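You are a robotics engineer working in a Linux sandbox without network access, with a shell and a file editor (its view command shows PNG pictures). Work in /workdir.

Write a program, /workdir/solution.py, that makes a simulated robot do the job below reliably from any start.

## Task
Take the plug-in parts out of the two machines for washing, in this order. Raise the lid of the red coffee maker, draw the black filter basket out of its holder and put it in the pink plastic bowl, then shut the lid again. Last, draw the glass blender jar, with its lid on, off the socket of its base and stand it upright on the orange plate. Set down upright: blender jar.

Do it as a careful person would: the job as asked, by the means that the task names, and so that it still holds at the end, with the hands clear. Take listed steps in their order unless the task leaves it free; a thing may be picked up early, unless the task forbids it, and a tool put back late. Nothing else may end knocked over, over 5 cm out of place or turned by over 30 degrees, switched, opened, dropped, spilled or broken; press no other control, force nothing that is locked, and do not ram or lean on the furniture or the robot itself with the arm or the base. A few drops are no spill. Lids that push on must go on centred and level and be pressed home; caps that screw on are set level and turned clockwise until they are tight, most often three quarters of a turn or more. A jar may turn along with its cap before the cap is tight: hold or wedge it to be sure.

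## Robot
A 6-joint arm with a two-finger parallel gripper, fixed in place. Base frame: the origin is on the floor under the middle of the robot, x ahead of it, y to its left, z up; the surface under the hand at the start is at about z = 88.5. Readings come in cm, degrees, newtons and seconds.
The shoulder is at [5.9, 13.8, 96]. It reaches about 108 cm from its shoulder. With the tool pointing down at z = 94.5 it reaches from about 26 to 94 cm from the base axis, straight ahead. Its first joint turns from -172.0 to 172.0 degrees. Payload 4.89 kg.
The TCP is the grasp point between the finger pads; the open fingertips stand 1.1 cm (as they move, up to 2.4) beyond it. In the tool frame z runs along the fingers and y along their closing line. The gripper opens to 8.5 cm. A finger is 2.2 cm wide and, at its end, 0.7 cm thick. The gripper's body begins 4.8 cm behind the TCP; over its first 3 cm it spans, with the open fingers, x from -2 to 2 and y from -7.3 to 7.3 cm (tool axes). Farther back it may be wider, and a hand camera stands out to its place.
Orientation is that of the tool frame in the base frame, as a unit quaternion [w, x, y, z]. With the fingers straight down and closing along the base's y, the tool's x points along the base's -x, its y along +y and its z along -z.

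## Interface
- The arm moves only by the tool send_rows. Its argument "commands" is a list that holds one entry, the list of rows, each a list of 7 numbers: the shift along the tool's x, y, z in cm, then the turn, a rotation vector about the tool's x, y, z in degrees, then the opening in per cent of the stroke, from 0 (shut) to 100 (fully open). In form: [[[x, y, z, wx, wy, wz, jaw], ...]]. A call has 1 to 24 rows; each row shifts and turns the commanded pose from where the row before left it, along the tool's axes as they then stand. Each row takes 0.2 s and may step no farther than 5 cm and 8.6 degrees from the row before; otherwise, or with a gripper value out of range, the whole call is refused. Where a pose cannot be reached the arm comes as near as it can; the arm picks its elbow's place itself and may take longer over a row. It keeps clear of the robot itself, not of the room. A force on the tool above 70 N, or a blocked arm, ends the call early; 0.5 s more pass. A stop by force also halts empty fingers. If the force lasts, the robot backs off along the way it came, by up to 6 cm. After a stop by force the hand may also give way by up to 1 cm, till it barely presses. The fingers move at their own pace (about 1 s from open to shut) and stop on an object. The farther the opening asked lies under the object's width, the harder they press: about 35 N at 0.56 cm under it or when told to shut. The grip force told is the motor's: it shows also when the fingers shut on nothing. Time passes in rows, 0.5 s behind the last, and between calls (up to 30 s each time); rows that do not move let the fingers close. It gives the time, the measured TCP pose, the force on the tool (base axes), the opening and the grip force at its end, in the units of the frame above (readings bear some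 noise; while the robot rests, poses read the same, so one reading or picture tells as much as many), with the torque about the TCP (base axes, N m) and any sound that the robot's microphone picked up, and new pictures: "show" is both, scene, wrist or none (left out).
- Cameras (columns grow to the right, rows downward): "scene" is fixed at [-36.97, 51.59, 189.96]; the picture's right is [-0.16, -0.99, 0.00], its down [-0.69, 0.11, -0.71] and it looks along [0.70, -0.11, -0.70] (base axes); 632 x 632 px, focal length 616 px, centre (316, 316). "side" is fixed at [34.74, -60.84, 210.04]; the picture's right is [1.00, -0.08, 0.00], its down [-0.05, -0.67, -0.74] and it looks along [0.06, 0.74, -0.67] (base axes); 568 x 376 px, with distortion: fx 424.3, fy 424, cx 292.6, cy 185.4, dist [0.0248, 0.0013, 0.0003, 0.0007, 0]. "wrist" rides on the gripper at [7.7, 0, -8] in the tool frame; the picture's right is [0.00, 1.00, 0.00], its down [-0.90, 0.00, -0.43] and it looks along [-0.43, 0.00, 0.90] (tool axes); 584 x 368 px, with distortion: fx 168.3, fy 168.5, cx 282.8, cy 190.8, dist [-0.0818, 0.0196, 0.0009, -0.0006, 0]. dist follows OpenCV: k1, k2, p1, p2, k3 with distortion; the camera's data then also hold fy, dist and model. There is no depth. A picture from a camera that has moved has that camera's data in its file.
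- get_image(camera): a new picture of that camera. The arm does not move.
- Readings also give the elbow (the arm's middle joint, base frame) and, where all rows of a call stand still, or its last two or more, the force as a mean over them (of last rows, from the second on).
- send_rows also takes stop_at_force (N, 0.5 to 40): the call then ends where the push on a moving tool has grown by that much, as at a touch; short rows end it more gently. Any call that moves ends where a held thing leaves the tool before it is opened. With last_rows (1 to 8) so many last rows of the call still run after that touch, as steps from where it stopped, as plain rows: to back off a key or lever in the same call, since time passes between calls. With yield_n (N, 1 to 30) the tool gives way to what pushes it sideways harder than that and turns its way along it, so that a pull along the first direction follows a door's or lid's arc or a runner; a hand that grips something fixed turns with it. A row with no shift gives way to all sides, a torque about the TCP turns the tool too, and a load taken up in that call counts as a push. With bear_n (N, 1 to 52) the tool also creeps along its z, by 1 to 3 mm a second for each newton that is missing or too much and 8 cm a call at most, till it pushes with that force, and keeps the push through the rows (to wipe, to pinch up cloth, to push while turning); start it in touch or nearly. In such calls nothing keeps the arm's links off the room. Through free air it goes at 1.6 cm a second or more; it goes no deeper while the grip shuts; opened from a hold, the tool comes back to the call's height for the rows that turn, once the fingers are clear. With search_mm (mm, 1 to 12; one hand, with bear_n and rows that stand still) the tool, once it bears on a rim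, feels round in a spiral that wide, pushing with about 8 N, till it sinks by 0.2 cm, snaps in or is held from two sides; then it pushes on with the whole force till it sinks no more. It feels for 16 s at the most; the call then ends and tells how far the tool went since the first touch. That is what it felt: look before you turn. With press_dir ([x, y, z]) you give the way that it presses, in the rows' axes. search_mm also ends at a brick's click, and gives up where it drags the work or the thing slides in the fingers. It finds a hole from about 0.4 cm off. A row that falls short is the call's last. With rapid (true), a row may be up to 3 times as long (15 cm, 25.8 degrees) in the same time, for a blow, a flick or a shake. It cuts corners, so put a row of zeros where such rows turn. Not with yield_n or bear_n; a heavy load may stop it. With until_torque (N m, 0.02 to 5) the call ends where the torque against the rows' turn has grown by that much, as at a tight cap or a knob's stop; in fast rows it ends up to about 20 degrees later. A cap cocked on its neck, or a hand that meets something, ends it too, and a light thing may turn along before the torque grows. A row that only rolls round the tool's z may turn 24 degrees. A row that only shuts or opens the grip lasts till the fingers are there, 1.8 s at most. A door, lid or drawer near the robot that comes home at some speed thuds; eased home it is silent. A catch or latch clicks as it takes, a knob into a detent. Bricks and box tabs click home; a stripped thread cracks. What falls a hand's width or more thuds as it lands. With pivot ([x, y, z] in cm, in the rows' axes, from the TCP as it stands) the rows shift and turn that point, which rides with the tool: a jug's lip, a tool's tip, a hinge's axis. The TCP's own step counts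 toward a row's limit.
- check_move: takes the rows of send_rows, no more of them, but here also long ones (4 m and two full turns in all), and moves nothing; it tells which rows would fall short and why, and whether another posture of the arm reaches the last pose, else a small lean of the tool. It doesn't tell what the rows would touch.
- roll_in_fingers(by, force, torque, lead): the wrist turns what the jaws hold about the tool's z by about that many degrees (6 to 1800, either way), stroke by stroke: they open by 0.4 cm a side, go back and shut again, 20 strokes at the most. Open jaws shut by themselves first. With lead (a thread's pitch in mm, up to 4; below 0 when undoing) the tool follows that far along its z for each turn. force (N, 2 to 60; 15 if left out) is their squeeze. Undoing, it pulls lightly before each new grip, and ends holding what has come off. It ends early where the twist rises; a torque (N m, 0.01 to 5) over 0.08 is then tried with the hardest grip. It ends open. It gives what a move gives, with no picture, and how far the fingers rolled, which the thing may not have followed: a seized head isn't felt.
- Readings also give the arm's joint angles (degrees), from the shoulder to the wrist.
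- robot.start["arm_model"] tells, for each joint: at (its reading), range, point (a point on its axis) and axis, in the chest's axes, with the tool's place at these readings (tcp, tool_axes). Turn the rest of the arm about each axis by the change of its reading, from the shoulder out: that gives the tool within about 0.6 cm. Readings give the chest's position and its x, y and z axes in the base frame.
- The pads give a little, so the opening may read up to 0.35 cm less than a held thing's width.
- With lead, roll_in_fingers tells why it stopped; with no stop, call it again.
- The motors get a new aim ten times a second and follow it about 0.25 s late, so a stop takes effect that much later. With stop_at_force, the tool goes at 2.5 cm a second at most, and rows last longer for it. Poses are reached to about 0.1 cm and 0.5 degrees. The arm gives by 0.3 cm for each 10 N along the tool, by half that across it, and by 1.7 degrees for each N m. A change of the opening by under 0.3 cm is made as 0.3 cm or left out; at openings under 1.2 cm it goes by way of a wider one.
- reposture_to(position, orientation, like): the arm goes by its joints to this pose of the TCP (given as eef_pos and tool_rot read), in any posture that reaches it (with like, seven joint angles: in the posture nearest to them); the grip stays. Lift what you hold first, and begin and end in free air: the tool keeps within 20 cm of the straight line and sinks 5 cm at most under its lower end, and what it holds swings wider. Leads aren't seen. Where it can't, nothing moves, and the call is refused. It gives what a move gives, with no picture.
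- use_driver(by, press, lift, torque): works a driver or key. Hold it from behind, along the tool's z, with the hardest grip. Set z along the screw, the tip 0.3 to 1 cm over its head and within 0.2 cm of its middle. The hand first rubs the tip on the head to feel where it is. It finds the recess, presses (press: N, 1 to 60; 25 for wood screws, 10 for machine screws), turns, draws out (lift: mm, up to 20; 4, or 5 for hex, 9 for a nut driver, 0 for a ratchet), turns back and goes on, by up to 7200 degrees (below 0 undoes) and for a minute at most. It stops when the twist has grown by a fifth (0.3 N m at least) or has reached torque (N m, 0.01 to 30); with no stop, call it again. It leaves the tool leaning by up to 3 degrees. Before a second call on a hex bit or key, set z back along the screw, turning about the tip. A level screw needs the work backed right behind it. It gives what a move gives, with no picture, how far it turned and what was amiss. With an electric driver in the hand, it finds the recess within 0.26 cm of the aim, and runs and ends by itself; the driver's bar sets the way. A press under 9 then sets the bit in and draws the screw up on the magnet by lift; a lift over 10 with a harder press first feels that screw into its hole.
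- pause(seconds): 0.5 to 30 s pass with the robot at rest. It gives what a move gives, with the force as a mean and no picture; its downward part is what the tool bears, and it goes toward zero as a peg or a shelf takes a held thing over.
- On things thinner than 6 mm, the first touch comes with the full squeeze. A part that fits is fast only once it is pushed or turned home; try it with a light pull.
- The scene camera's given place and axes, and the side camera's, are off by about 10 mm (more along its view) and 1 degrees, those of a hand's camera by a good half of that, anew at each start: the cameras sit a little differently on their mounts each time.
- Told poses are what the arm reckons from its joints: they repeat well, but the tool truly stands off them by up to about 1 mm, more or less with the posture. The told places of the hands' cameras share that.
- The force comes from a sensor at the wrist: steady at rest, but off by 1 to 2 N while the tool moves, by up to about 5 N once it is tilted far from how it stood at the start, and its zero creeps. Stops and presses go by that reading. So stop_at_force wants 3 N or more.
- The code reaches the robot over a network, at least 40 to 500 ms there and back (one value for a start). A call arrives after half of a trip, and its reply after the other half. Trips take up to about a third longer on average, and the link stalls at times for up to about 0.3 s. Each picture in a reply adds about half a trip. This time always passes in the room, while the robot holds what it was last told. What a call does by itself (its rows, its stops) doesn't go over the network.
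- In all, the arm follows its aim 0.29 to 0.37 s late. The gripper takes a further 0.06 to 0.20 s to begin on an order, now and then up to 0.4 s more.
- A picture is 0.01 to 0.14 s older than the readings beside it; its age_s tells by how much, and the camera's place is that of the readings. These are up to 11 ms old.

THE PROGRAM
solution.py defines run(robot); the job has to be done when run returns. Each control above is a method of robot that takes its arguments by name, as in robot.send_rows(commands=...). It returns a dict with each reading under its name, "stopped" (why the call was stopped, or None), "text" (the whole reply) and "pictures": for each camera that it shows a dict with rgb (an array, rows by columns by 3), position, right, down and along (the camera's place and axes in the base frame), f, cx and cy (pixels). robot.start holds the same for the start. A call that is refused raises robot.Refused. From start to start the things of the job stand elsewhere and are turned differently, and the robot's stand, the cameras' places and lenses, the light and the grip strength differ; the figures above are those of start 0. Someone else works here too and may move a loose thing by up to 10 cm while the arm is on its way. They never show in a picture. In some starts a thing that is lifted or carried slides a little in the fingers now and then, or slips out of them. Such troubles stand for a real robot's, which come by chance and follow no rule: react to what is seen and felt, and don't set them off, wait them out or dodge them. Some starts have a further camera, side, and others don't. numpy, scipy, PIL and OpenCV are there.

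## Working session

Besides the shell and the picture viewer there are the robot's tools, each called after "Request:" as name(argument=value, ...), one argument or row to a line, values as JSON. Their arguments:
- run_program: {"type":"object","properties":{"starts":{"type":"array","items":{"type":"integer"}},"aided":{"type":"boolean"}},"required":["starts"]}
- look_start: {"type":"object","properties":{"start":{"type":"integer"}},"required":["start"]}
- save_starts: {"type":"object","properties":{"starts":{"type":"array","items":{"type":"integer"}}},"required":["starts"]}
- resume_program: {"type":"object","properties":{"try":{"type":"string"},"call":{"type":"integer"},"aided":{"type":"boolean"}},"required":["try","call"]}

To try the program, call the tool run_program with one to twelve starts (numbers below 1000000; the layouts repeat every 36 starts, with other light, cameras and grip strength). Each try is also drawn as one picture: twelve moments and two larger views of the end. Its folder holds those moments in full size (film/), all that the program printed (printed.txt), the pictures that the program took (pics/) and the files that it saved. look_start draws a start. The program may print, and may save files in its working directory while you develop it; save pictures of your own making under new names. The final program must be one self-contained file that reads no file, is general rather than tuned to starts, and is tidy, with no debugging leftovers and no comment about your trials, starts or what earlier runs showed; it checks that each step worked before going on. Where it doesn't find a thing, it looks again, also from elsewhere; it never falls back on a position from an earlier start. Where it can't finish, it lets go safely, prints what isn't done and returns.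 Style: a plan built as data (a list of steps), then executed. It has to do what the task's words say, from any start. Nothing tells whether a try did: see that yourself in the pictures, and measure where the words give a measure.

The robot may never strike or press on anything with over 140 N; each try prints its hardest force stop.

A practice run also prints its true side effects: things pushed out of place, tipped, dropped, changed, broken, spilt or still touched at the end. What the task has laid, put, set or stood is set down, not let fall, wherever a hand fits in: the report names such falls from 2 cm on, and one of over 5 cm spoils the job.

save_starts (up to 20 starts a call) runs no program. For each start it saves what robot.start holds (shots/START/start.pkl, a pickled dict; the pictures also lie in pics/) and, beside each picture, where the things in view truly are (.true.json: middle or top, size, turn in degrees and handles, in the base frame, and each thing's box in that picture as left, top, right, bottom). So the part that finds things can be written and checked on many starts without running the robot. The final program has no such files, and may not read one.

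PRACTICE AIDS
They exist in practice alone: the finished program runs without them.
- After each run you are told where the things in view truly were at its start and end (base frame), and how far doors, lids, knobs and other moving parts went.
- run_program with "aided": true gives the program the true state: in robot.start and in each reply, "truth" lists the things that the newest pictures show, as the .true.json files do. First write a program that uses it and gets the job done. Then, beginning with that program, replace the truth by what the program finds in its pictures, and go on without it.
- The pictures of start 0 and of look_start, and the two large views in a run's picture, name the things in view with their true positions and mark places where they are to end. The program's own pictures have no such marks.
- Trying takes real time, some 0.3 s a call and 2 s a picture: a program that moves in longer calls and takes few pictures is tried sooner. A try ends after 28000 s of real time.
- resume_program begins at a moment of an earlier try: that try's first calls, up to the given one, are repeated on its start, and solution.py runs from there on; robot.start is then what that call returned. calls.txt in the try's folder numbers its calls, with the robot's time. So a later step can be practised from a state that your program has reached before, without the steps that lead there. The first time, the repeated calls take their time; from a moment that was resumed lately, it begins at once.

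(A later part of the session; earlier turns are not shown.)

```bash
cd /workdir; ls; ls dev runs; wc -l dev/*.py; cat dev/base.py dev/mover.py
```

```text
dev
pics
runs
shots
solution.py
start0
dev:
base.py
cal0.py
cal1.py
cam.py
crops.py
g1.py
geo.py
geo2.py
geo3.py
m1.png
m2.png
m_scene0.png
m_wrist0.png
meas.py
mock.py
mont.py
mover.py
show.py
tab.py
tab2.py
x1.py
x2.py
x3.py

runs:
002_start1
004_start1
005_start1
006_start1
007_start0
007_start10
007_start15
007_start9
   41 dev/base.py
   10 dev/cal0.py
   10 dev/cal1.py
   63 dev/cam.py
   12 dev/crops.py
  118 dev/g1.py
   42 dev/geo.py
   10 dev/geo2.py
   16 dev/geo3.py
   16 dev/meas.py
   19 dev/mock.py
   12 dev/mont.py
   46 dev/mover.py
   15 dev/show.py
    9 dev/tab.py
   16 dev/tab2.py
   24 dev/x1.py
   23 dev/x2.py
   48 dev/x3.py
  550 total
import numpy as np, cv2, pickle, time
from scipy.spatial.transform import Rotation as Rot

def unit(v):
    v=np.asarray(v,float); return v/np.linalg.norm(v)
def rotv(axis,deg):
    return Rot.from_rotvec(unit(axis)*np.radians(deg)).as_matrix()
def Rz(d): return rotv([0,0,1],d)
def tool(yaw,pitch,roll=0):
    """pitch 0: down, 90: level, pointing to heading yaw"""
    return Rz(yaw)@rotv([0,1,0],-pitch)@np.diag([-1.,1,-1])@Rz(roll)
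def quat2R(q): return Rot.from_quat([q[1],q[2],q[3],q[0]]).as_matrix()
def R2quat(R):
    q=Rot.from_matrix(R).as_quat(); return [float(q[3]),float(q[0]),float(q[1]),float(q[2])]

class Kin:
    def __init__(s,start):
        m=start['arm_model']; keep=[0,1,3,4,5,6]
        c=np.array(start['chest position']); A=np.array(start['chest axes']).T
        s.at=np.array(m['at'])[keep]; s.range=np.array(m['range'])[keep]
        s.point=np.array(m['point'])[keep]@A.T+c
        s.axis=np.array([unit(a) for a in np.array(m['axis'])[keep]])@A.T
        s.tcp=A@np.array(m['tcp'])+c
        s.R0=Rot.from_matrix(A@np.array(m['tool_axes']).T).as_matrix()
    def fk(s,q):
        R=np.eye(3); t=np.zeros(3); P=[];A=[]
        for i in range(6):
            P.append(R@s.point[i]+t); A.append(R@s.axis[i])
            Q=cv2.Rodrigues(s.axis[i]*np.radians(q[i]-s.at[i]))[0]
            t=t+R@(s.point[i]-Q@s.point[i]); R=R@Q
        return R@s.tcp+t,R@s.R0,np.array(P),np.array(A)
    def ik(s,p,R,q,it=40):
        q=np.array(q,float)
        for _ in range(it):
            p1,R1,P,A=s.fk(q)
            e=np.r_[p-p1,30*cv2.Rodrigues(R@R1.T)[0].ravel()]
            if np.linalg.norm(e)<0.02: return q,True
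            J=np.r_[np.cross(A,p1-P).T,30*A.T]
            d=np.degrees(np.linalg.solve(J.T@J+0.5*np.eye(6),J.T@e))
            q=np.clip(q+d*min(1,20/np.abs(d).max()),s.range[:,0],s.range[:,1])
        return q,False

class Arm:
    def __init__(s,robot):
        s.robot=robot; s.take(robot.start); s.jaw=min(100,s.width/8.5*100); s.log=[]
        s.cp,s.cR=s.p.copy(),s.R.copy()
    def take(s,r):
        s.r=r; s.p=np.array(r['eef_pos'],float); s.R=quat2R(r['tool_rot']); s.F=np.array(r['wrist_force']); s.M=np.array(r['moment']); s.width=r['width']
        s.q=np.array(r['joint angles'])[[0,1,3,4,5,6]]
    def rows(s,poses,jaw,step,turn):
        rows=[]; p,R=s.p,s.R
        for p1,R1 in poses:
            p1=np.asarray(p1,float); w=Rot.from_matrix(R.T@R1).as_rotvec()
            n=int(max(1,np.ceil(np.linalg.norm(p1-p)/step),np.ceil(np.degrees(np.linalg.norm(w))/turn)))
            d=(p1-p)/n; dR=Rot.from_rotvec(w/n).as_matrix()
            for i in range(n):
                rows.append([*map(float,R.T@d),*map(float,np.degrees(w/n)),float(jaw)]); R=R@dR
            p=p1
        return rows
    def path(s,poses,jaw=None,step=4,turn=7,show=None,hold=0,tag='',**kw):
        if jaw is not None: s.jaw=jaw
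        rows=s.rows(poses,s.jaw,step,turn)+[[0,0,0,0,0,0,float(s.jaw)]]*hold
        for i in range(0,len(rows),24):
            k=dict(kw)
            if show and i+24>=len(rows): k['show']=show
            r=s.robot.send_rows(commands=[rows[i:i+24]],**k); s.take(r)
            if r['stopped']: break
        p1,R1=poses[-1]
        print(tag,'t',r['t'],'p',s.p,'err',np.round(s.p-p1,2),'rot %.2f'%np.degrees(Rot.from_matrix(R1.T@s.R).magnitude()),'F',s.F,'M',s.M,'w',s.width,r['finger_force'],'q',s.q,'stop',r['stopped'],[l for l in r['text'].split('\n') if 'sound' in l or 'heard' in l])
        if show: s.keep(r,tag)
        return r
    def go(s,p,R=None,**kw): return s.path([(np.asarray(p,float),s.R if R is None else R)],**kw)
    def grip(s,jaw,show=None,tag='grip'):
        s.jaw=jaw; k={'show':show} if show else {}
        r=s.robot.send_rows(commands=[[[0,0,0,0,0,0,float(jaw)]]],**k); s.take(r)
        print(tag,'t',r['t'],'p',s.p,'F',s.F,'M',s.M,'w',s.width,r['finger_force'],r['stopped'])
        if show: s.keep(r,tag)
        return r
    def snap(s,cam,tag=''):
        r=s.robot.get_image(camera=cam); s.keep(r,tag); return r
    def keep(s,r,tag):
        s.log.append(dict(tag=tag,r={k:v for k,v in r.items()}))
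    def dump(s): pickle.dump(s.log,open('log.pkl','wb'))

def room(robot):
    th={t['name']:t for t in robot.start['truth']} if isinstance(robot.start['truth'],list) else None
    return th
```

```bash
cd /workdir; cat dev/g1.py; cat dev/cam.py; cat dev/show.py; cat dev/mock.py
```

```text
UP=np.array([0,0,1.])
def heading(d): return Rz(d)[:,0]
def bearing(v): return float(np.degrees(np.arctan2(v[1],v[0])))
def at(P,R,z): return (P-z*R[:,2],R)
def tr(r,*names):
    for t in r.get('truth') or []:
        if t['name'] in names: print('    TRUE',{k:v for k,v in t.items() if k in('name','centre','yaw','tilt','now','foot_top_z')})
class G(Arm):
    def take(s,r):
        Arm.take(s,r)
        if not hasattr(s,'th'): s.th={}
        s.see(r)
    def see(s,r):
        for t in r.get('truth') or []:
            o=s.th.get(t['name'])
            if o and t['name'] in('plastic bowl','plastic plate','coffee maker','blender base') and np.linalg.norm(np.subtract(o['centre'],t['centre']))>.5: print('MOVED',t['name'],o['centre'],t['centre'],'t',r.get('t'))
            s.th[t['name']]=t
    def c(s,n): return np.array(s.th[n]['centre'])*[1,1,0]
def follow(k,p0,R0,p1,R1,q,n=8):
    w=Rot.from_matrix(R0.T@R1).as_rotvec()
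    for u in np.linspace(0,1,n+1)[1:]:
        q,ok=k.ik(p0+(p1-p0)*u,R0@Rot.from_rotvec(w*u).as_matrix(),q)
        if not ok: return q,False
    return q,True
def choose(k,a,posefn,turns):
    best=None
    for t in turns:
        q,ok=follow(k,a.p,a.R,*posefn(t),a.q)
        cost=abs(t)*.1+max(0,q[2]-138)+max(0,-18-q[1])*.5+max(0,45-q[2])+max(0,abs(q[4]-90)-50)+max(0,abs(q[5])-150)+(0 if ok else 1000)
        if best is None or cost<best[0]: best=(cost,t,q)
    print('choose',best); return best[1]
def run(robot):
    a=G(robot); k=Kin(robot.start); A=np.array([6.,0,0])
    try:
        a.go(a.p*[1,1,0]+120*UP,tag='level')
        polar=lambda az,r,z:A+r*heading(az)+z*UP
        az=bearing(a.p-A)
        a.go(polar(az,48,122),tool(az,35),tag='retract')
        order=[-35,5,45] if az<5 else [45,5,-35]
        for z in order: a.go(polar(z,52,129),tool(z-5,58),show='wrist',tag='high%d'%z)
        for z,ro in ((order[2]-np.sign(order[2])*15,35),(order[0]-np.sign(order[0])*15,-35)):
            a.path([(polar((z+bearing(a.p-A))/2,46,122),tool((z+bearing(a.p-A))/2,28)),(polar(z,44,120),tool(z,20,ro))],show='wrist',tag='down%d'%z)
        O=a.c('filter basket'); b=bearing(O-A)
        a.go(polar(b,50,125),tool(b,45),tag='via')
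        for d in (-22,25): a.go(O-22*heading(b+d)+129.5*UP,tool(b+d,54),show='wrist',tag='cm%d'%d)
        yaw=a.th['filter basket']['yaw']+90; f=heading(yaw); H=O+12.46*f+118.8*UP
        lid=lambda ang,r,n=0: H+r*(-f*np.cos(np.radians(ang))+UP*np.sin(np.radians(ang)))+n*(f*np.sin(np.radians(ang))+UP*np.cos(np.radians(ang)))
        a.go(O-14*f+126*UP,tool(yaw-5,62),show='wrist',tag='cmfront')
        R=tool(yaw-8,80); E=R@[-1.1,0,2.4]
        a.go(lid(6,25,-.3)-E,R,jaw=0,tag='lidpre')
        a.go(lid(6,20.3,-.3)-E,R,step=1,stop_at_force=6,tag='lidin')
        a.path([(lid(x,np.interp(x,[6,14],[20.3,19.3]),-.3)-E,R) for x in np.linspace(6,79,20)[1:]],step=2,stop_at_force=10,tag='lidup')
        a.go(a.p-4*f,tag='lidoff')
        a.go(O-10*f+133*UP,tool(yaw-5,60),jaw=100,show='wrist',tag='open0'); tr(a.r,'coffee maker lid')
        a.go(O+124.5*UP,tool(yaw,40),show='wrist',tag='open1')
        B=O+117.4*UP; R=tool(yaw,30,90)
        a.go(O-3*f+125*UP,tool(yaw,42,90),jaw=30,tag='rolled')
        a.go(*at(B,R,5),show='wrist',tag='bpre')
        a.go(*at(B,R,1.0),step=1,stop_at_force=6,tag='bin')
        a.grip(0,tag='bgrip')
        R2=tool(yaw,52,90)
        r=a.path([at(B+4*UP,R,1.0),at(B+7*UP-1*f,tool(yaw,38,90),1.0),at(B+11.8*UP-2.5*f,R2,1.0)],step=1,tag='bout',show='wrist'); tr(r,'filter basket')
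        r=a.go(*at(B+11.8*UP-17*f,R2,1.0),step=2.5,tag='baway')
        bowl=a.c('plastic bowl')
        t=choose(k,a,lambda t:at(bowl+99*UP,tool(yaw+t,30,90),1.0),range(-100,41,20)); R=tool(yaw+t,30,90)
        r=a.go(*at(bowl+117*UP,R,1.0),step=3,tag='bhigh',show='wrist'); tr(r,'filter basket')
        bowl=a.c('plastic bowl')
        r=a.go(*at(bowl+106*UP,R,1.0),step=2,tag='bover',show='wrist'); tr(r,'filter basket')
        bowl=a.c('plastic bowl')
        a.go(*at(bowl+106*UP,R,1.0),step=2,tag='bover2')
        a.go(*at(bowl+101*UP,R,1.0),step=2,stop_at_force=4,tag='blow')
        r=a.go(*at(bowl+97*UP,R,1.0),step=.3,stop_at_force=3,tag='bset',show='wrist'); tr(r,'filter basket','plastic bowl')
        a.grip(30)
        r=a.path([(a.p-4*a.R[:,2],a.R),(a.p+12*UP,a.R)],tag='boff',show='wrist'); tr(r,'filter basket','plastic bowl')
        a.go(a.p*[1,1,0]+120*UP,tag='bup')
        a.go(O-20*f+128*UP,tool(yaw-10,55),jaw=75,tag='via')
        R=tool(yaw,85); ang=a.th['coffee maker lid']['now']
        a.go(*at(lid(ang,21.0),R,11),tag='ppre',show='wrist')
        a.go(*at(lid(ang,21.0),R,1.1),step=1.5,stop_at_force=6,tag='pin')
        a.grip(49,tag='pinch')
        a.path([at(lid(x,21.0),R,1.1) for x in np.linspace(ang,45,10)[1:]],step=1.5,stop_at_force=15,tag='pull')
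        a.grip(75); r=a.go(a.p-5*f,tag='poff',show='wrist'); tr(r,'coffee maker lid')
        R=tool(yaw-5,78); E=R@[1.1,0,2.4]
        a.path([(lid(45,27,-1)-E,R),(lid(53,24.5,0)-E,R),(lid(53,20,0)-E,R)],jaw=0,tag='above')
        a.path([(lid(x,20,.4)-E,tool(yaw-5,78)) for x in np.linspace(50,6,12)],step=2,stop_at_force=8,tag='push')
        r=a.go(lid(-3,20,.4)-E,R,step=.4,stop_at_force=5,tag='press'); print(a.p+E)
        a.go(a.p+3*UP)
        r=a.go(O-14*f+126*UP,tool(yaw-5,62),jaw=100,show='wrist',tag='shut'); tr(r,'coffee maker lid')
        jy=a.th['blender jar']['yaw']; J=a.c('blender jar')-1.9*heading(jy); b=bearing(J-A)
        a.go(O-24*f+128*UP,tool(yaw-5,55),tag='via')
        for d in (18,-18): a.go(J-20*heading(b+d)+129.5*UP,tool(b+d,55),show='wrist',tag='jar%d'%d)
        bar=J+9.4*heading(jy)+119*UP; 
        for pitch,dl in ((56,20),(60,18),(64,15),(68,12)):
            R=tool(jy-90-dl,pitch); q,ok=follow(k,a.p,a.R,bar+3.2*UP,R,a.q)
            if ok and q[2]>28: break
        print('jar grasp',pitch,dl,q)
        a.go(*at(bar,R,10),tag='jpre',show='wrist')
        a.go(*at(bar,R,5),jaw=36,tag='jnear',show='wrist')
        r=a.go(*at(bar,R,0.4),step=.5,stop_at_force=5,tag='jin')
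        r=a.grip(0,tag='jgrip')
        r=a.go(a.p+3.2*UP,step=.4,hold=3,tag='jlift',show='wrist'); tr(r,'blender jar','blender base')
        r=a.go(a.p-18*heading(jy-90),step=2,hold=3,tag='jback',show='wrist'); tr(r,'blender jar')
        P=a.c('plastic plate'); pose=lambda t,z:at(P+9.4*heading(jy+t)+(z+17)*UP,Rz(t)@R,.4)
        t=choose(k,a,lambda t:pose(t,89.5),range(-80,21,10))
        r=a.go(*pose(t,102),step=2,turn=4,hold=3,tag='jhigh',show='wrist'); tr(r,'blender jar')
        P=a.c('plastic plate')
        r=a.go(*pose(t,93.5),step=1.5,hold=3,tag='jover',show='both'); tr(r,'blender jar')
        P=a.c('plastic plate')
        r=a.go(*pose(t,93.5),step=1.5,hold=3,tag='jover2')
        r=a.go(*pose(t,87.5),step=.3,stop_at_force=5,tag='jtouch',show='wrist'); tr(r,'blender jar','plastic plate')
        for i in range(4):
            r=a.go(a.p-.15*UP,hold=3,tag='jsettle')
            if a.F[2]>-1.5: break
        a.grip(20);r=a.grip(38,show='wrist',tag='jopen'); tr(r,'blender jar')
        r=a.go(a.p-5*a.R[:,2],step=.5,stop_at_force=4,tag='joff')
        r=a.go(a.p-5*a.R[:,2]+4*UP,tag='jend',show='both'); tr(r,'blender jar','plastic plate')
    finally: a.dump()
from base import *
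from scipy.optimize import least_squares
import glob
np.set_printoptions(precision=3,suppress=True,linewidth=150)
class View:
    def __init__(s,pic,fix=np.zeros(6)):
        s.rgb=pic['rgb']; s.c0=np.array(pic['position'],float)
        s.A0=Rot.from_matrix(np.c_[pic['right'],pic['down'],pic['along']]).as_matrix()
        s.K=np.array([[pic['f'],0,pic['cx']],[0,pic.get('fy',pic['f']),pic['cy']],[0,0,1.]])
        s.dist=np.array(pic.get('dist',np.zeros(5)),float); s.adjust(fix)
    def adjust(s,fix):
        s.c=s.c0+s.A0@fix[:3]; s.A=s.A0@Rot.from_rotvec(np.radians(fix[3:6])).as_matrix()
    def project(s,P):
        P=np.asarray(P,float); Q=(P-s.c)@s.A; z=np.maximum(Q[...,2],1e-3)
        x,y=Q[...,0]/z,Q[...,1]/z; r2=np.minimum(x*x+y*y,9); k1,k2,p1,p2,k3=s.dist
        g=1+r2*(k1+r2*(k2+r2*k3))
        return np.stack([(x*g+2*p1*x*y+p2*(r2+2*x*x))*s.K[0,0]+s.K[0,2]+OFF,(y*g+p1*(r2+2*y*y)+2*p2*x*y)*s.K[1,1]+s.K[1,2]+OFF],-1)
    def local(s,uv):
        uv=np.asarray(uv,float).reshape(-1,1,2)-OFF
        xy=cv2.undistortPointsIter(uv,s.K,s.dist,None,None,(3,30,1e-6)).reshape(-1,2)
        d=np.c_[xy,np.ones(len(xy))]; return d/np.linalg.norm(d,axis=1)[:,None]
    def rays(s,uv): return s.local(uv)@s.A.T
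    def at_z(s,uv,z):
        d=s.rays(uv); return s.c+d*((z-s.c[2])/d[:,2])[:,None]
    def sample(s,P,img=None):
        uv=s.project(P).astype(np.float32)
        return cv2.remap(s.rgb if img is None else img,uv[...,0],uv[...,1],cv2.INTER_CUBIC)
OFF=-0.5
def load(n):
    return pickle.load(open(glob.glob(f'/workdir/runs/{int(n):03d}_*')[0]+'/log.pkl','rb'))
def tri(views,uvs):
    A=np.zeros((3,3));b=np.zeros(3)
    for v,uv in zip(views,uvs):
        d=v.rays(uv)[0]; M=np.eye(3)-np.outer(d,d); A+=M;b+=M@v.c
    P=np.linalg.solve(A,b); return P,[np.round(v.project(P)-uv,1).tolist() for v,uv in zip(views,uvs)]
def matches(views,near=40):
    sift=cv2.SIFT_create(contrastThreshold=0.02,enable_precise_upscale=True); F=[]
    for v in views:
        g=cv2.cvtColor(v.rgb,cv2.COLOR_RGB2GRAY)
        k,d=sift.detectAndCompute(g,None); uv=np.array([p.pt for p in k]); F.append((uv,d,v.local(uv)))
    out=[]
    for i in range(len(views)):
        for j in range(i):
            B=np.linalg.norm(views[i].c-views[j].c)
            if B>near or B<2: continue
            m=[a for a,b in cv2.BFMatcher().knnMatch(F[i][1],F[j][1],k=2) if a.distance<0.75*b.distance]
            m=[a for a in m if np.linalg.norm(F[i][0][a.queryIdx]-F[j][0][a.trainIdx])>2]
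            if not m: continue
            a=F[i][2][[x.queryIdx for x in m]]; b=F[j][2][[x.trainIdx for x in m]]
            e=epi(views[i],views[j],a,b); ok=np.abs(e)<4
            out.append((i,j,a[ok],b[ok]))
    return out
def epi(v,w,a,b):
    a=a@v.A.T; b=b@w.A.T; t=unit(w.c-v.c)
    na=np.cross(t,a); nb=np.cross(t,b)
    return 168*np.sum(na*b,1)/np.sqrt(np.sum(na*na,1)+np.sum(nb*nb,1))
def calibrate(views,M,verbose=True):
    def res(x):
        for v in views: v.adjust(x)
        return np.concatenate([epi(views[i],views[j],a,b)/0.4 for i,j,a,b in M]+[x/np.array([.4,.4,.4,.5,.5,.5])])
    r=least_squares(res,np.zeros(6),loss='cauchy'); e=res(r.x)[:-6]*0.4
    if verbose: print('n',len(e),'fix',r.x,'med',np.median(np.abs(e)),'sd',np.sqrt(np.diag(np.linalg.inv(r.jac.T@r.jac))))
    return r.x
import sys,pickle,glob,cv2,numpy as np
from mont import mont
run=glob.glob(f'/workdir/runs/{int(sys.argv[1]):03d}_*')[0]
L=pickle.load(open(run+'/log.pkl','rb'))
cam=sys.argv[2]; tags=sys.argv[3].split(',') if len(sys.argv)>3 and sys.argv[3]!='all' else None
cols=int(sys.argv[4]) if len(sys.argv)>4 else 2
W=int(sys.argv[5]) if len(sys.argv)>5 else 876
ims=[];lab=[]
for e in L:
    if cam in e['r']['pictures'] and (tags is None or e['tag'] in tags):
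        im=e['r']['pictures'][cam]['rgb'][...,::-1]
        if cam=='wrist': im=im[::-1,::-1]
        im=(255*(im/255.)**0.7).astype(np.uint8)
        ims.append(np.ascontiguousarray(im)); lab.append(e['tag'])
mont(ims,'/workdir/dev/m1.png',cols,W,int(W*ims[0].shape[0]/ims[0].shape[1]),lab)
from geo import *
class Mock:
    """kinematics only: reports joint margins and clearances along the rows"""
    class Refused(Exception): pass
    def __init__(s,l):
        s.l=l; s.k=Kin(l['d']); s.q=s.k.at.copy(); s.p,s.R=s.k.tcp.copy(),s.k.R0.copy(); s.w=8.5; s.t=0; s.rec=[]; s.n=0
        s.start=dict(l['d']); s.start['truth']=list(l['th'].values())
    def reply(s,stop=None):
        q=s.q
        return {'t':round(s.t,1),'eef_pos':s.p.round(2).tolist(),'tool_rot':R2quat(s.R),'wrist_force':[0,0,0],'moment':[0,0,0],'width':s.w,'finger_force':0,'joint angles':[q[0],q[1],0,*q[2:]],'stopped':stop,'text':'','pictures':{},'truth':[]}
    def send_rows(s,commands,**kw):
        s.n+=1
        for r in commands[0]:
            assert np.linalg.norm(r[:3])<=5 and np.linalg.norm(r[3:6])<=8.6
            s.p=s.p+s.R@r[:3]; s.R=s.R@Rot.from_rotvec(np.radians(r[3:6])).as_matrix(); s.w=r[6]*.085; s.t+=.2
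            q,ok=s.k.ik(s.p,s.R,s.q); dq=np.abs(q-s.q).max(); s.q=q
            P=s.k.fk(q)[2]; z=s.R[:,2]; top=max(s.p[2]-29.8*z[2]+3.9*np.hypot(*z[:2]),s.p[2]-24.2*z[2]+4,P[3][2]+5)
            s.rec.append([s.n,ok,dq,*q,top,min(P[3][2],P[4][2])-5,*s.l['L'](s.p)])
        return s.reply()
```

```bash
cd /workdir; cut -c1-260 runs/007_start10/printed.txt | sed -n 12,40p; ls runs/007_start10 runs/007_start10/film
```

```text
lidpre t 26.9 p [ 62.61 -19.75 120.42] err [ 0.03 -0.04 -0.03] rot 0.37 F [ 1.1 -0.6  0.1] M [-0.01  0.03  0.06] w 0.0 5.2 q [-50.5   1.8 125.  201.8  42.9 -11.1] stop None []
lidin t 29.5 p [ 67.21 -19.23 119.95] err [-0.02 -0.01 -0.01] rot 0.22 F [ 0.9 -1.1 -0.1] M [0.   0.02 0.12] w 0.0 27.0 q [-45.    7.9 119.1 203.3  47.6  -9.3] stop None []
lidup t 40.3 p [ 83.33 -17.49 137.03] err [-0.05  0.03  0.01] rot 0.22 F [ 0.  -0.5 -1. ] M [-0.03 -0.03  0.07] w 0.0 27.6 q [-31.2  18.6  78.4 175.4  61.1  -5.6] stop None []
lidoff t 41.3 p [ 79.43 -17.86 137.07] err [0.08 0.05 0.04] rot 0.09 F [ 1.9 -0.7 -0.5] M [ 0.   -0.01  0.07] w 0.0 27.7 q [-33.8  13.5  85.1 176.9  58.5  -6.2] stop None []
open0 t 43.0 p [ 67.44 -19.49 132.92] err [-0.11  0.06 -0.08] rot 0.31 F [ 1.6 -0.5 -0.1] M [-0.01  0.12  0.05] w 8.48 0.0 q [-43.4  -3.3  95.1 143.2  52.8 -26. ] stop None []
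    TRUE {'name': 'coffee maker lid', 'centre': [88.2, -17.4, 128.0], 'now': 79.7}
open1 t 44.6 p [ 77.5  -18.5  124.45] err [ 0.    0.   -0.05] rot 0.49 F [ 0.5 -0.8 -0.2] M [0.02 0.03 0.07] w 8.48 0.1 q [-32.7  14.3  75.  122.3  66.5 -31.3] stop None []
rolled t 48.1 p [ 74.55 -18.88 125.03] err [ 0.03 -0.07  0.03] rot 0.46 F [ 1.8 -0.6 -0.1] M [0.03 0.17 0.06] w 2.51 0.0 q [-35.2   9.7  81.1 125.2  63.7  56.7] stop None []
bpre t 49.3 p [ 74.97 -18.69 121.7 ] err [-0.04  0.07 -0.03] rot 0.29 F [ 0.5 -0.3 -0.4] M [0.01 0.04 0.04] w 2.51 0.0 q [-32.1  14.3  73.8 112.7  72.2  55.9] stop None []
bin t 51.8 p [ 77.01 -18.61 118.29] err [ 0.01 -0.06  0.02] rot 0.42 F [ 0.7 -0.3  0.5] M [0.   0.11 0.02] w 2.51 0.0 q [-31.   17.3  74.8 116.4  72.5  57. ] stop None []
bgrip t 53.4 p [ 77.01 -18.61 118.29] F [ 0.7 -0.4  0.7] M [0.01 0.14 0.03] w 0.57 31.5 None
bout t 55.2 p [ 76.49 -18.52 123.65] err [ 2.26  0.32 -6.17] rot 18.16 F [ 1.  -0.4 -0.6] M [0.01 0.05 0.03] w 0.0 24.3 q [-32.1  15.   72.  114.7  69.8  56.7] stop stopped in row 7: the held thing left the tool; the commanded pose is now the measured one []
    TRUE {'name': 'filter basket', 'centre': [77.3, -18.6, 113.0], 'yaw': -83.0, 'tilt': 0, 'foot_top_z': [108.2, 117.8]}
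baway t 57.7 p [ 59.84 -20.28 129.79] err [ 0.03  0.08 -0.03] rot 0.13 F [ 1.8 -0.7 -0.6] M [0.02 0.09 0.08] w 0.0 24.0 q [-51.5 -11.2  99.3 122.6  48.4  46.1] stop None []
choose (0.0, 0, array([-67.7964957 ,  -0.5429316 , 119.96594456, 128.57574794,
        61.30500316,  18.54857278]))
bhigh t 60.2 p [ 46.82 -34.2  117.97] err [-0.08 -0.15  0.1 ] rot 0.27 F [ 1.  -0.5 -0.3] M [0.02 0.11 0.03] w 0.0 24.8 q [-68.1  -7.4  98.6 100.4  61.1  18.2] stop None []
    TRUE {'name': 'filter basket', 'centre': [77.3, -18.6, 113.0], 'yaw': -83.0, 'tilt': 0, 'foot_top_z': [108.2, 117.8]}
bover t 62.5 p [ 46.9  -34.04 106.77] err [-0.    0.01 -0.1 ] rot 0.26 F [ 0.6 -0.7 -0.1] M [0.04 0.07 0.04] w 0.0 25.1 q [-67.8  -4.7 112.7 116.9  61.3  18.4] stop None []
    TRUE {'name': 'filter basket', 'centre': [77.3, -18.6, 113.0], 'yaw': -83.0, 'tilt': 0, 'foot_top_z': [108.2, 117.8]}
bover2 t 63.5 p [ 46.91 -34.03 106.91] err [0.01 0.02 0.04] rot 0.58 F [ 0.3 -0.7  0.1] M [0.05 0.05 0.05] w 0.0 24.5 q [-67.6  -4.9 112.8 117.4  61.7  18.5] stop None []
blow t 66.3 p [ 46.94 -34.04 101.89] err [0.04 0.01 0.02] rot 0.54 F [ 0.4 -0.5  0.1] M [0.01 0.05 0.05] w 0.0 24.4 q [-67.9  -2.  118.1 125.2  61.   18.9] stop None []
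bset t 70.0 p [ 46.89 -34.03  97.79] err [-0.01  0.02 -0.08] rot 0.25 F [ 0.7 -0.6 -0.1] M [0.04 0.07 0.04] w 0.0 24.6 q [-67.8   1.1 121.7 131.9  61.5  18.4] stop None []
    TRUE {'name': 'filter basket', 'centre': [77.3, -18.6, 113.0], 'yaw': -83.0, 'tilt': 0, 'foot_top_z': [108.2, 117.8]}
    TRUE {'name': 'plastic bowl', 'centre': [47.4, -34.0, 91.8], 'yaw': 67.0, 'tilt': 0, 'foot_top_z': [88.5, 95.1]}
grip t 71.6 p [ 46.89 -34.03  97.79] F [ 0.6 -0.5  0. ] M [0.02 0.06 0.03] w 2.59 0.0 None
boff t 73.2 p [ 46.81 -33.95 109.84] err [-0.08  0.08  0.05] rot 0.11 F [ 1.  -0.2 -0.6] M [0.01 0.08 0.02] w 2.59 0.1 q [-67.8  -6.1 109.3 112.2  61.5  18.4] stop None []
    TRUE {'name': 'filter basket', 'centre': [77.3, -18.6, 113.0], 'yaw': -83.0, 'tilt': 0, 'foot_top_z': [108.2, 117.8]}
    TRUE {'name': 'plastic bowl', 'centre': [47.4, -34.0, 91.8], 'yaw': 67.0, 'tilt': 0, 'foot_top_z': [88.5, 95.1]}
runs/007_start10:
calls.txt
film
film.png
log.pkl
pics
printed.txt
solution.py

runs/007_start10/film:
00_0s.png
01_12s.png
02_24s.png
03_48s.png
04_60s.png
05_72s.png
06_85s.png
07_98s.png
08_111s.png
09_135s.png
10_146s.png
11_155s.png
```

```bash
cd /workdir; cut -c1-280 runs/007_start0/printed.txt | tail -32
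```

```text
jar18 t 124.5 p [ 40.3   71.6  129.39] err [ 0.    0.03 -0.11] rot 0.38 F [-2.9  2.2  0.3] M [-0.2  -0.18 -0.37] w 8.51 0.1 q [ 44.8  19.2  70.7 136.3  57.  -27.5] stop None []
jar-18 t 126.8 p [ 28.84  76.   129.5 ] err [ 0.07 -0.03  0.  ] rot 0.22 F [-1.9  1.3 -0.9] M [ 0.   -0.2  -0.25] w 8.51 0.0 q [ 67.7  20.5  70.3 144.8 103.6   9.7] stop None []
jar grasp 68 12 [ 70.97932827  55.87789856  30.84842717 153.45710147 108.45104267
   7.75155493]
jpre t 128.7 p [ 27.14  88.56 122.74] err [-0.04 -0.04 -0.01] rot 0.24 F [-2.6  1.4 -0.3] M [-0.04 -0.14 -0.37] w 8.51 0.0 q [ 73.6  40.2  58.3 164.8 111.1   9.1] stop None []
jnear t 130.2 p [ 30.14  92.15 120.86] err [ 0.04 -0.05 -0.01] rot 0.28 F [-3.   1.5 -0.7] M [-0.01 -0.21 -0.45] w 3.08 0.0 q [ 72.   47.2  48.7 162.3 109.2   8.3] stop None []
jin t 133.2 p [ 32.8   95.59 119.08] err [ 0.02  0.07 -0.07] rot 0.43 F [-2.8  1.5 -0.5] M [-0.03 -0.17 -0.4 ] w 3.08 0.0 q [ 71.   55.2  36.7 158.6 108.5   7.4] stop None []
jgrip t 135.0 p [ 32.84  95.56 119.08] F [-1.3  0.1 -0.6] M [ 0.   -0.19 -0.48] w 1.56 35.0 None
jlift t 138.3 p [ 32.84  95.72 121.9 ] err [ 0.    0.16 -0.38] rot 0.81 F [-2.8  1.4 -2.7] M [ 0.25  0.46 -0.41] w 1.6 34.8 q [ 71.   55.4  32.  153.9 108.1   8.3] stop None []
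    TRUE {'name': 'blender jar', 'centre': [39.4, 92.8, 115.1], 'yaw': 154.0, 'tilt': 3, 'foot_top_z': [102.7, 127.4]}
    TRUE {'name': 'blender base', 'centre': [41.4, 91.6, 95.8], 'yaw': -27.0, 'tilt': 0, 'foot_top_z': [88.5, 103.2]}
jback t 141.8 p [ 24.62  79.67 122.04] err [-0.05 -0.01  0.14] rot 0.47 F [-2.6  2.  -3.8] M [ 0.19  0.53 -0.41] w 1.6 35.0 q [ 73.4  27.2  80.2 173.4 110.4   9.7] stop None []
    TRUE {'name': 'blender jar', 'centre': [31.4, 77.6, 113.9], 'yaw': 162.0, 'tilt': 6, 'foot_top_z': [101.1, 126.7]}
choose (0.0, 0, array([ 87.40404016,  12.20553538, 129.48595361, 205.03014205,
       123.36724062,  15.4360822 ]))
jhigh t 146.5 p [  8.55  55.75 118.95] err [ 0.06 -0.03 -0.2 ] rot 0.44 F [-2.8  1.5 -3.9] M [ 0.23  0.53 -0.4 ] w 1.6 34.8 q [ 87.2  -1.1 120.9 183.6 123.1  15.4] stop None []
    TRUE {'name': 'blender jar', 'centre': [15.3, 53.5, 110.9], 'yaw': 161.0, 'tilt': 7, 'foot_top_z': [98.2, 123.7]}
jover t 149.4 p [  8.67  55.66 110.73] err [ 0.18 -0.12  0.08] rot 0.29 F [-2.8  1.5 -3.7] M [ 0.23  0.53 -0.4 ] w 1.6 35.0 q [ 87.1   6.8 127.5 197.8 123.1  15. ] stop None []
    TRUE {'name': 'blender jar', 'centre': [15.4, 53.3, 102.7], 'yaw': 161.0, 'tilt': 7, 'foot_top_z': [90.0, 115.5]}
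jover2 t 151.3 p [  8.5   55.86 110.6 ] err [ 0.01  0.08 -0.05] rot 0.24 F [-2.9  1.3 -3.4] M [ 0.23  0.58 -0.38] w 1.6 35.2 q [ 87.3   7.2 127.2 197.8 123.4  15.1] stop None []
jtouch t 153.7 p [  8.48  55.73 109.31] err [-0.01 -0.05  4.66] rot 0.88 F [-2.1  1.5 -0.5] M [ 0.21 -0.12 -0.4 ] w 1.6 34.7 q [ 87.8   9.3 128.  201.  124.5  15. ] stop stopped in row 8: the force on the tool changed by as much as was asked; the commanded pose now lies on the ro
    TRUE {'name': 'blender jar', 'centre': [15.4, 53.3, 101.5], 'yaw': 161.0, 'tilt': 6, 'foot_top_z': [88.9, 114.1]}
    TRUE {'name': 'plastic plate', 'centre': [17.1, 51.8, 89.5], 'yaw': -154.0, 'tilt': 0, 'foot_top_z': [88.5, 90.5]}
jsettle t 155.5 p [  8.41  55.69 109.27] err [-0.07 -0.04  0.11] rot 0.30 F [-4.6  1.6  0.2] M [ 0.22 -0.22 -0.41] w 1.56 34.7 q [ 87.9   9.5 128.  201.4 124.7  14.8] stop None []
grip t 157.3 p [  8.49  55.75 109.13] F [-2.7  1.9 -3.8] M [-0.02 -0.11 -0.37] w 1.77 1.0 None
jopen t 158.8 p [  8.5   55.74 109.2 ] F [-3.7  2.  -2.7] M [-0.03 -0.15 -0.4 ] w 3.25 0.1 None
    TRUE {'name': 'blender jar', 'centre': [15.7, 53.2, 101.1], 'yaw': 146.0, 'tilt': 1, 'foot_top_z': [89.2, 113.0]}
joff t 160.3 p [  8.2   55.5  109.26] err [ 2.66  3.34 -1.79] rot 0.11 F [-3.8  2.1 -2.5] M [-0.05 -0.14 -0.41] w 3.25 0.2 q [ 88.1   8.9 128.2 200.4 124.8  15.2] stop stopped in row 3: the force on the tool changed by as much as was asked; the commanded pose now lies on the row'
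MOVED plastic plate [17.1, 51.8, 89.5] [19.3, 51.3, 90.4] t 162.6
jend t 162.6 p [  5.29  51.99 115.13] err [0.06 0.07 0.03] rot 0.52 F [-2.8  1.4 -0.8] M [ 0.03 -0.18 -0.39] w 3.25 0.0 q [ 92.6  -1.3 127.8 188.4 128.5  17.1] stop None []
    TRUE {'name': 'blender jar', 'centre': [14.0, 49.5, 97.2], 'yaw': 111.0, 'tilt': 79, 'foot_top_z': [85.7, 108.6]}
    TRUE {'name': 'plastic plate', 'centre': [19.3, 51.3, 90.4], 'yaw': -153.0, 'tilt': 8, 'foot_top_z': [87.5, 93.2]}
```

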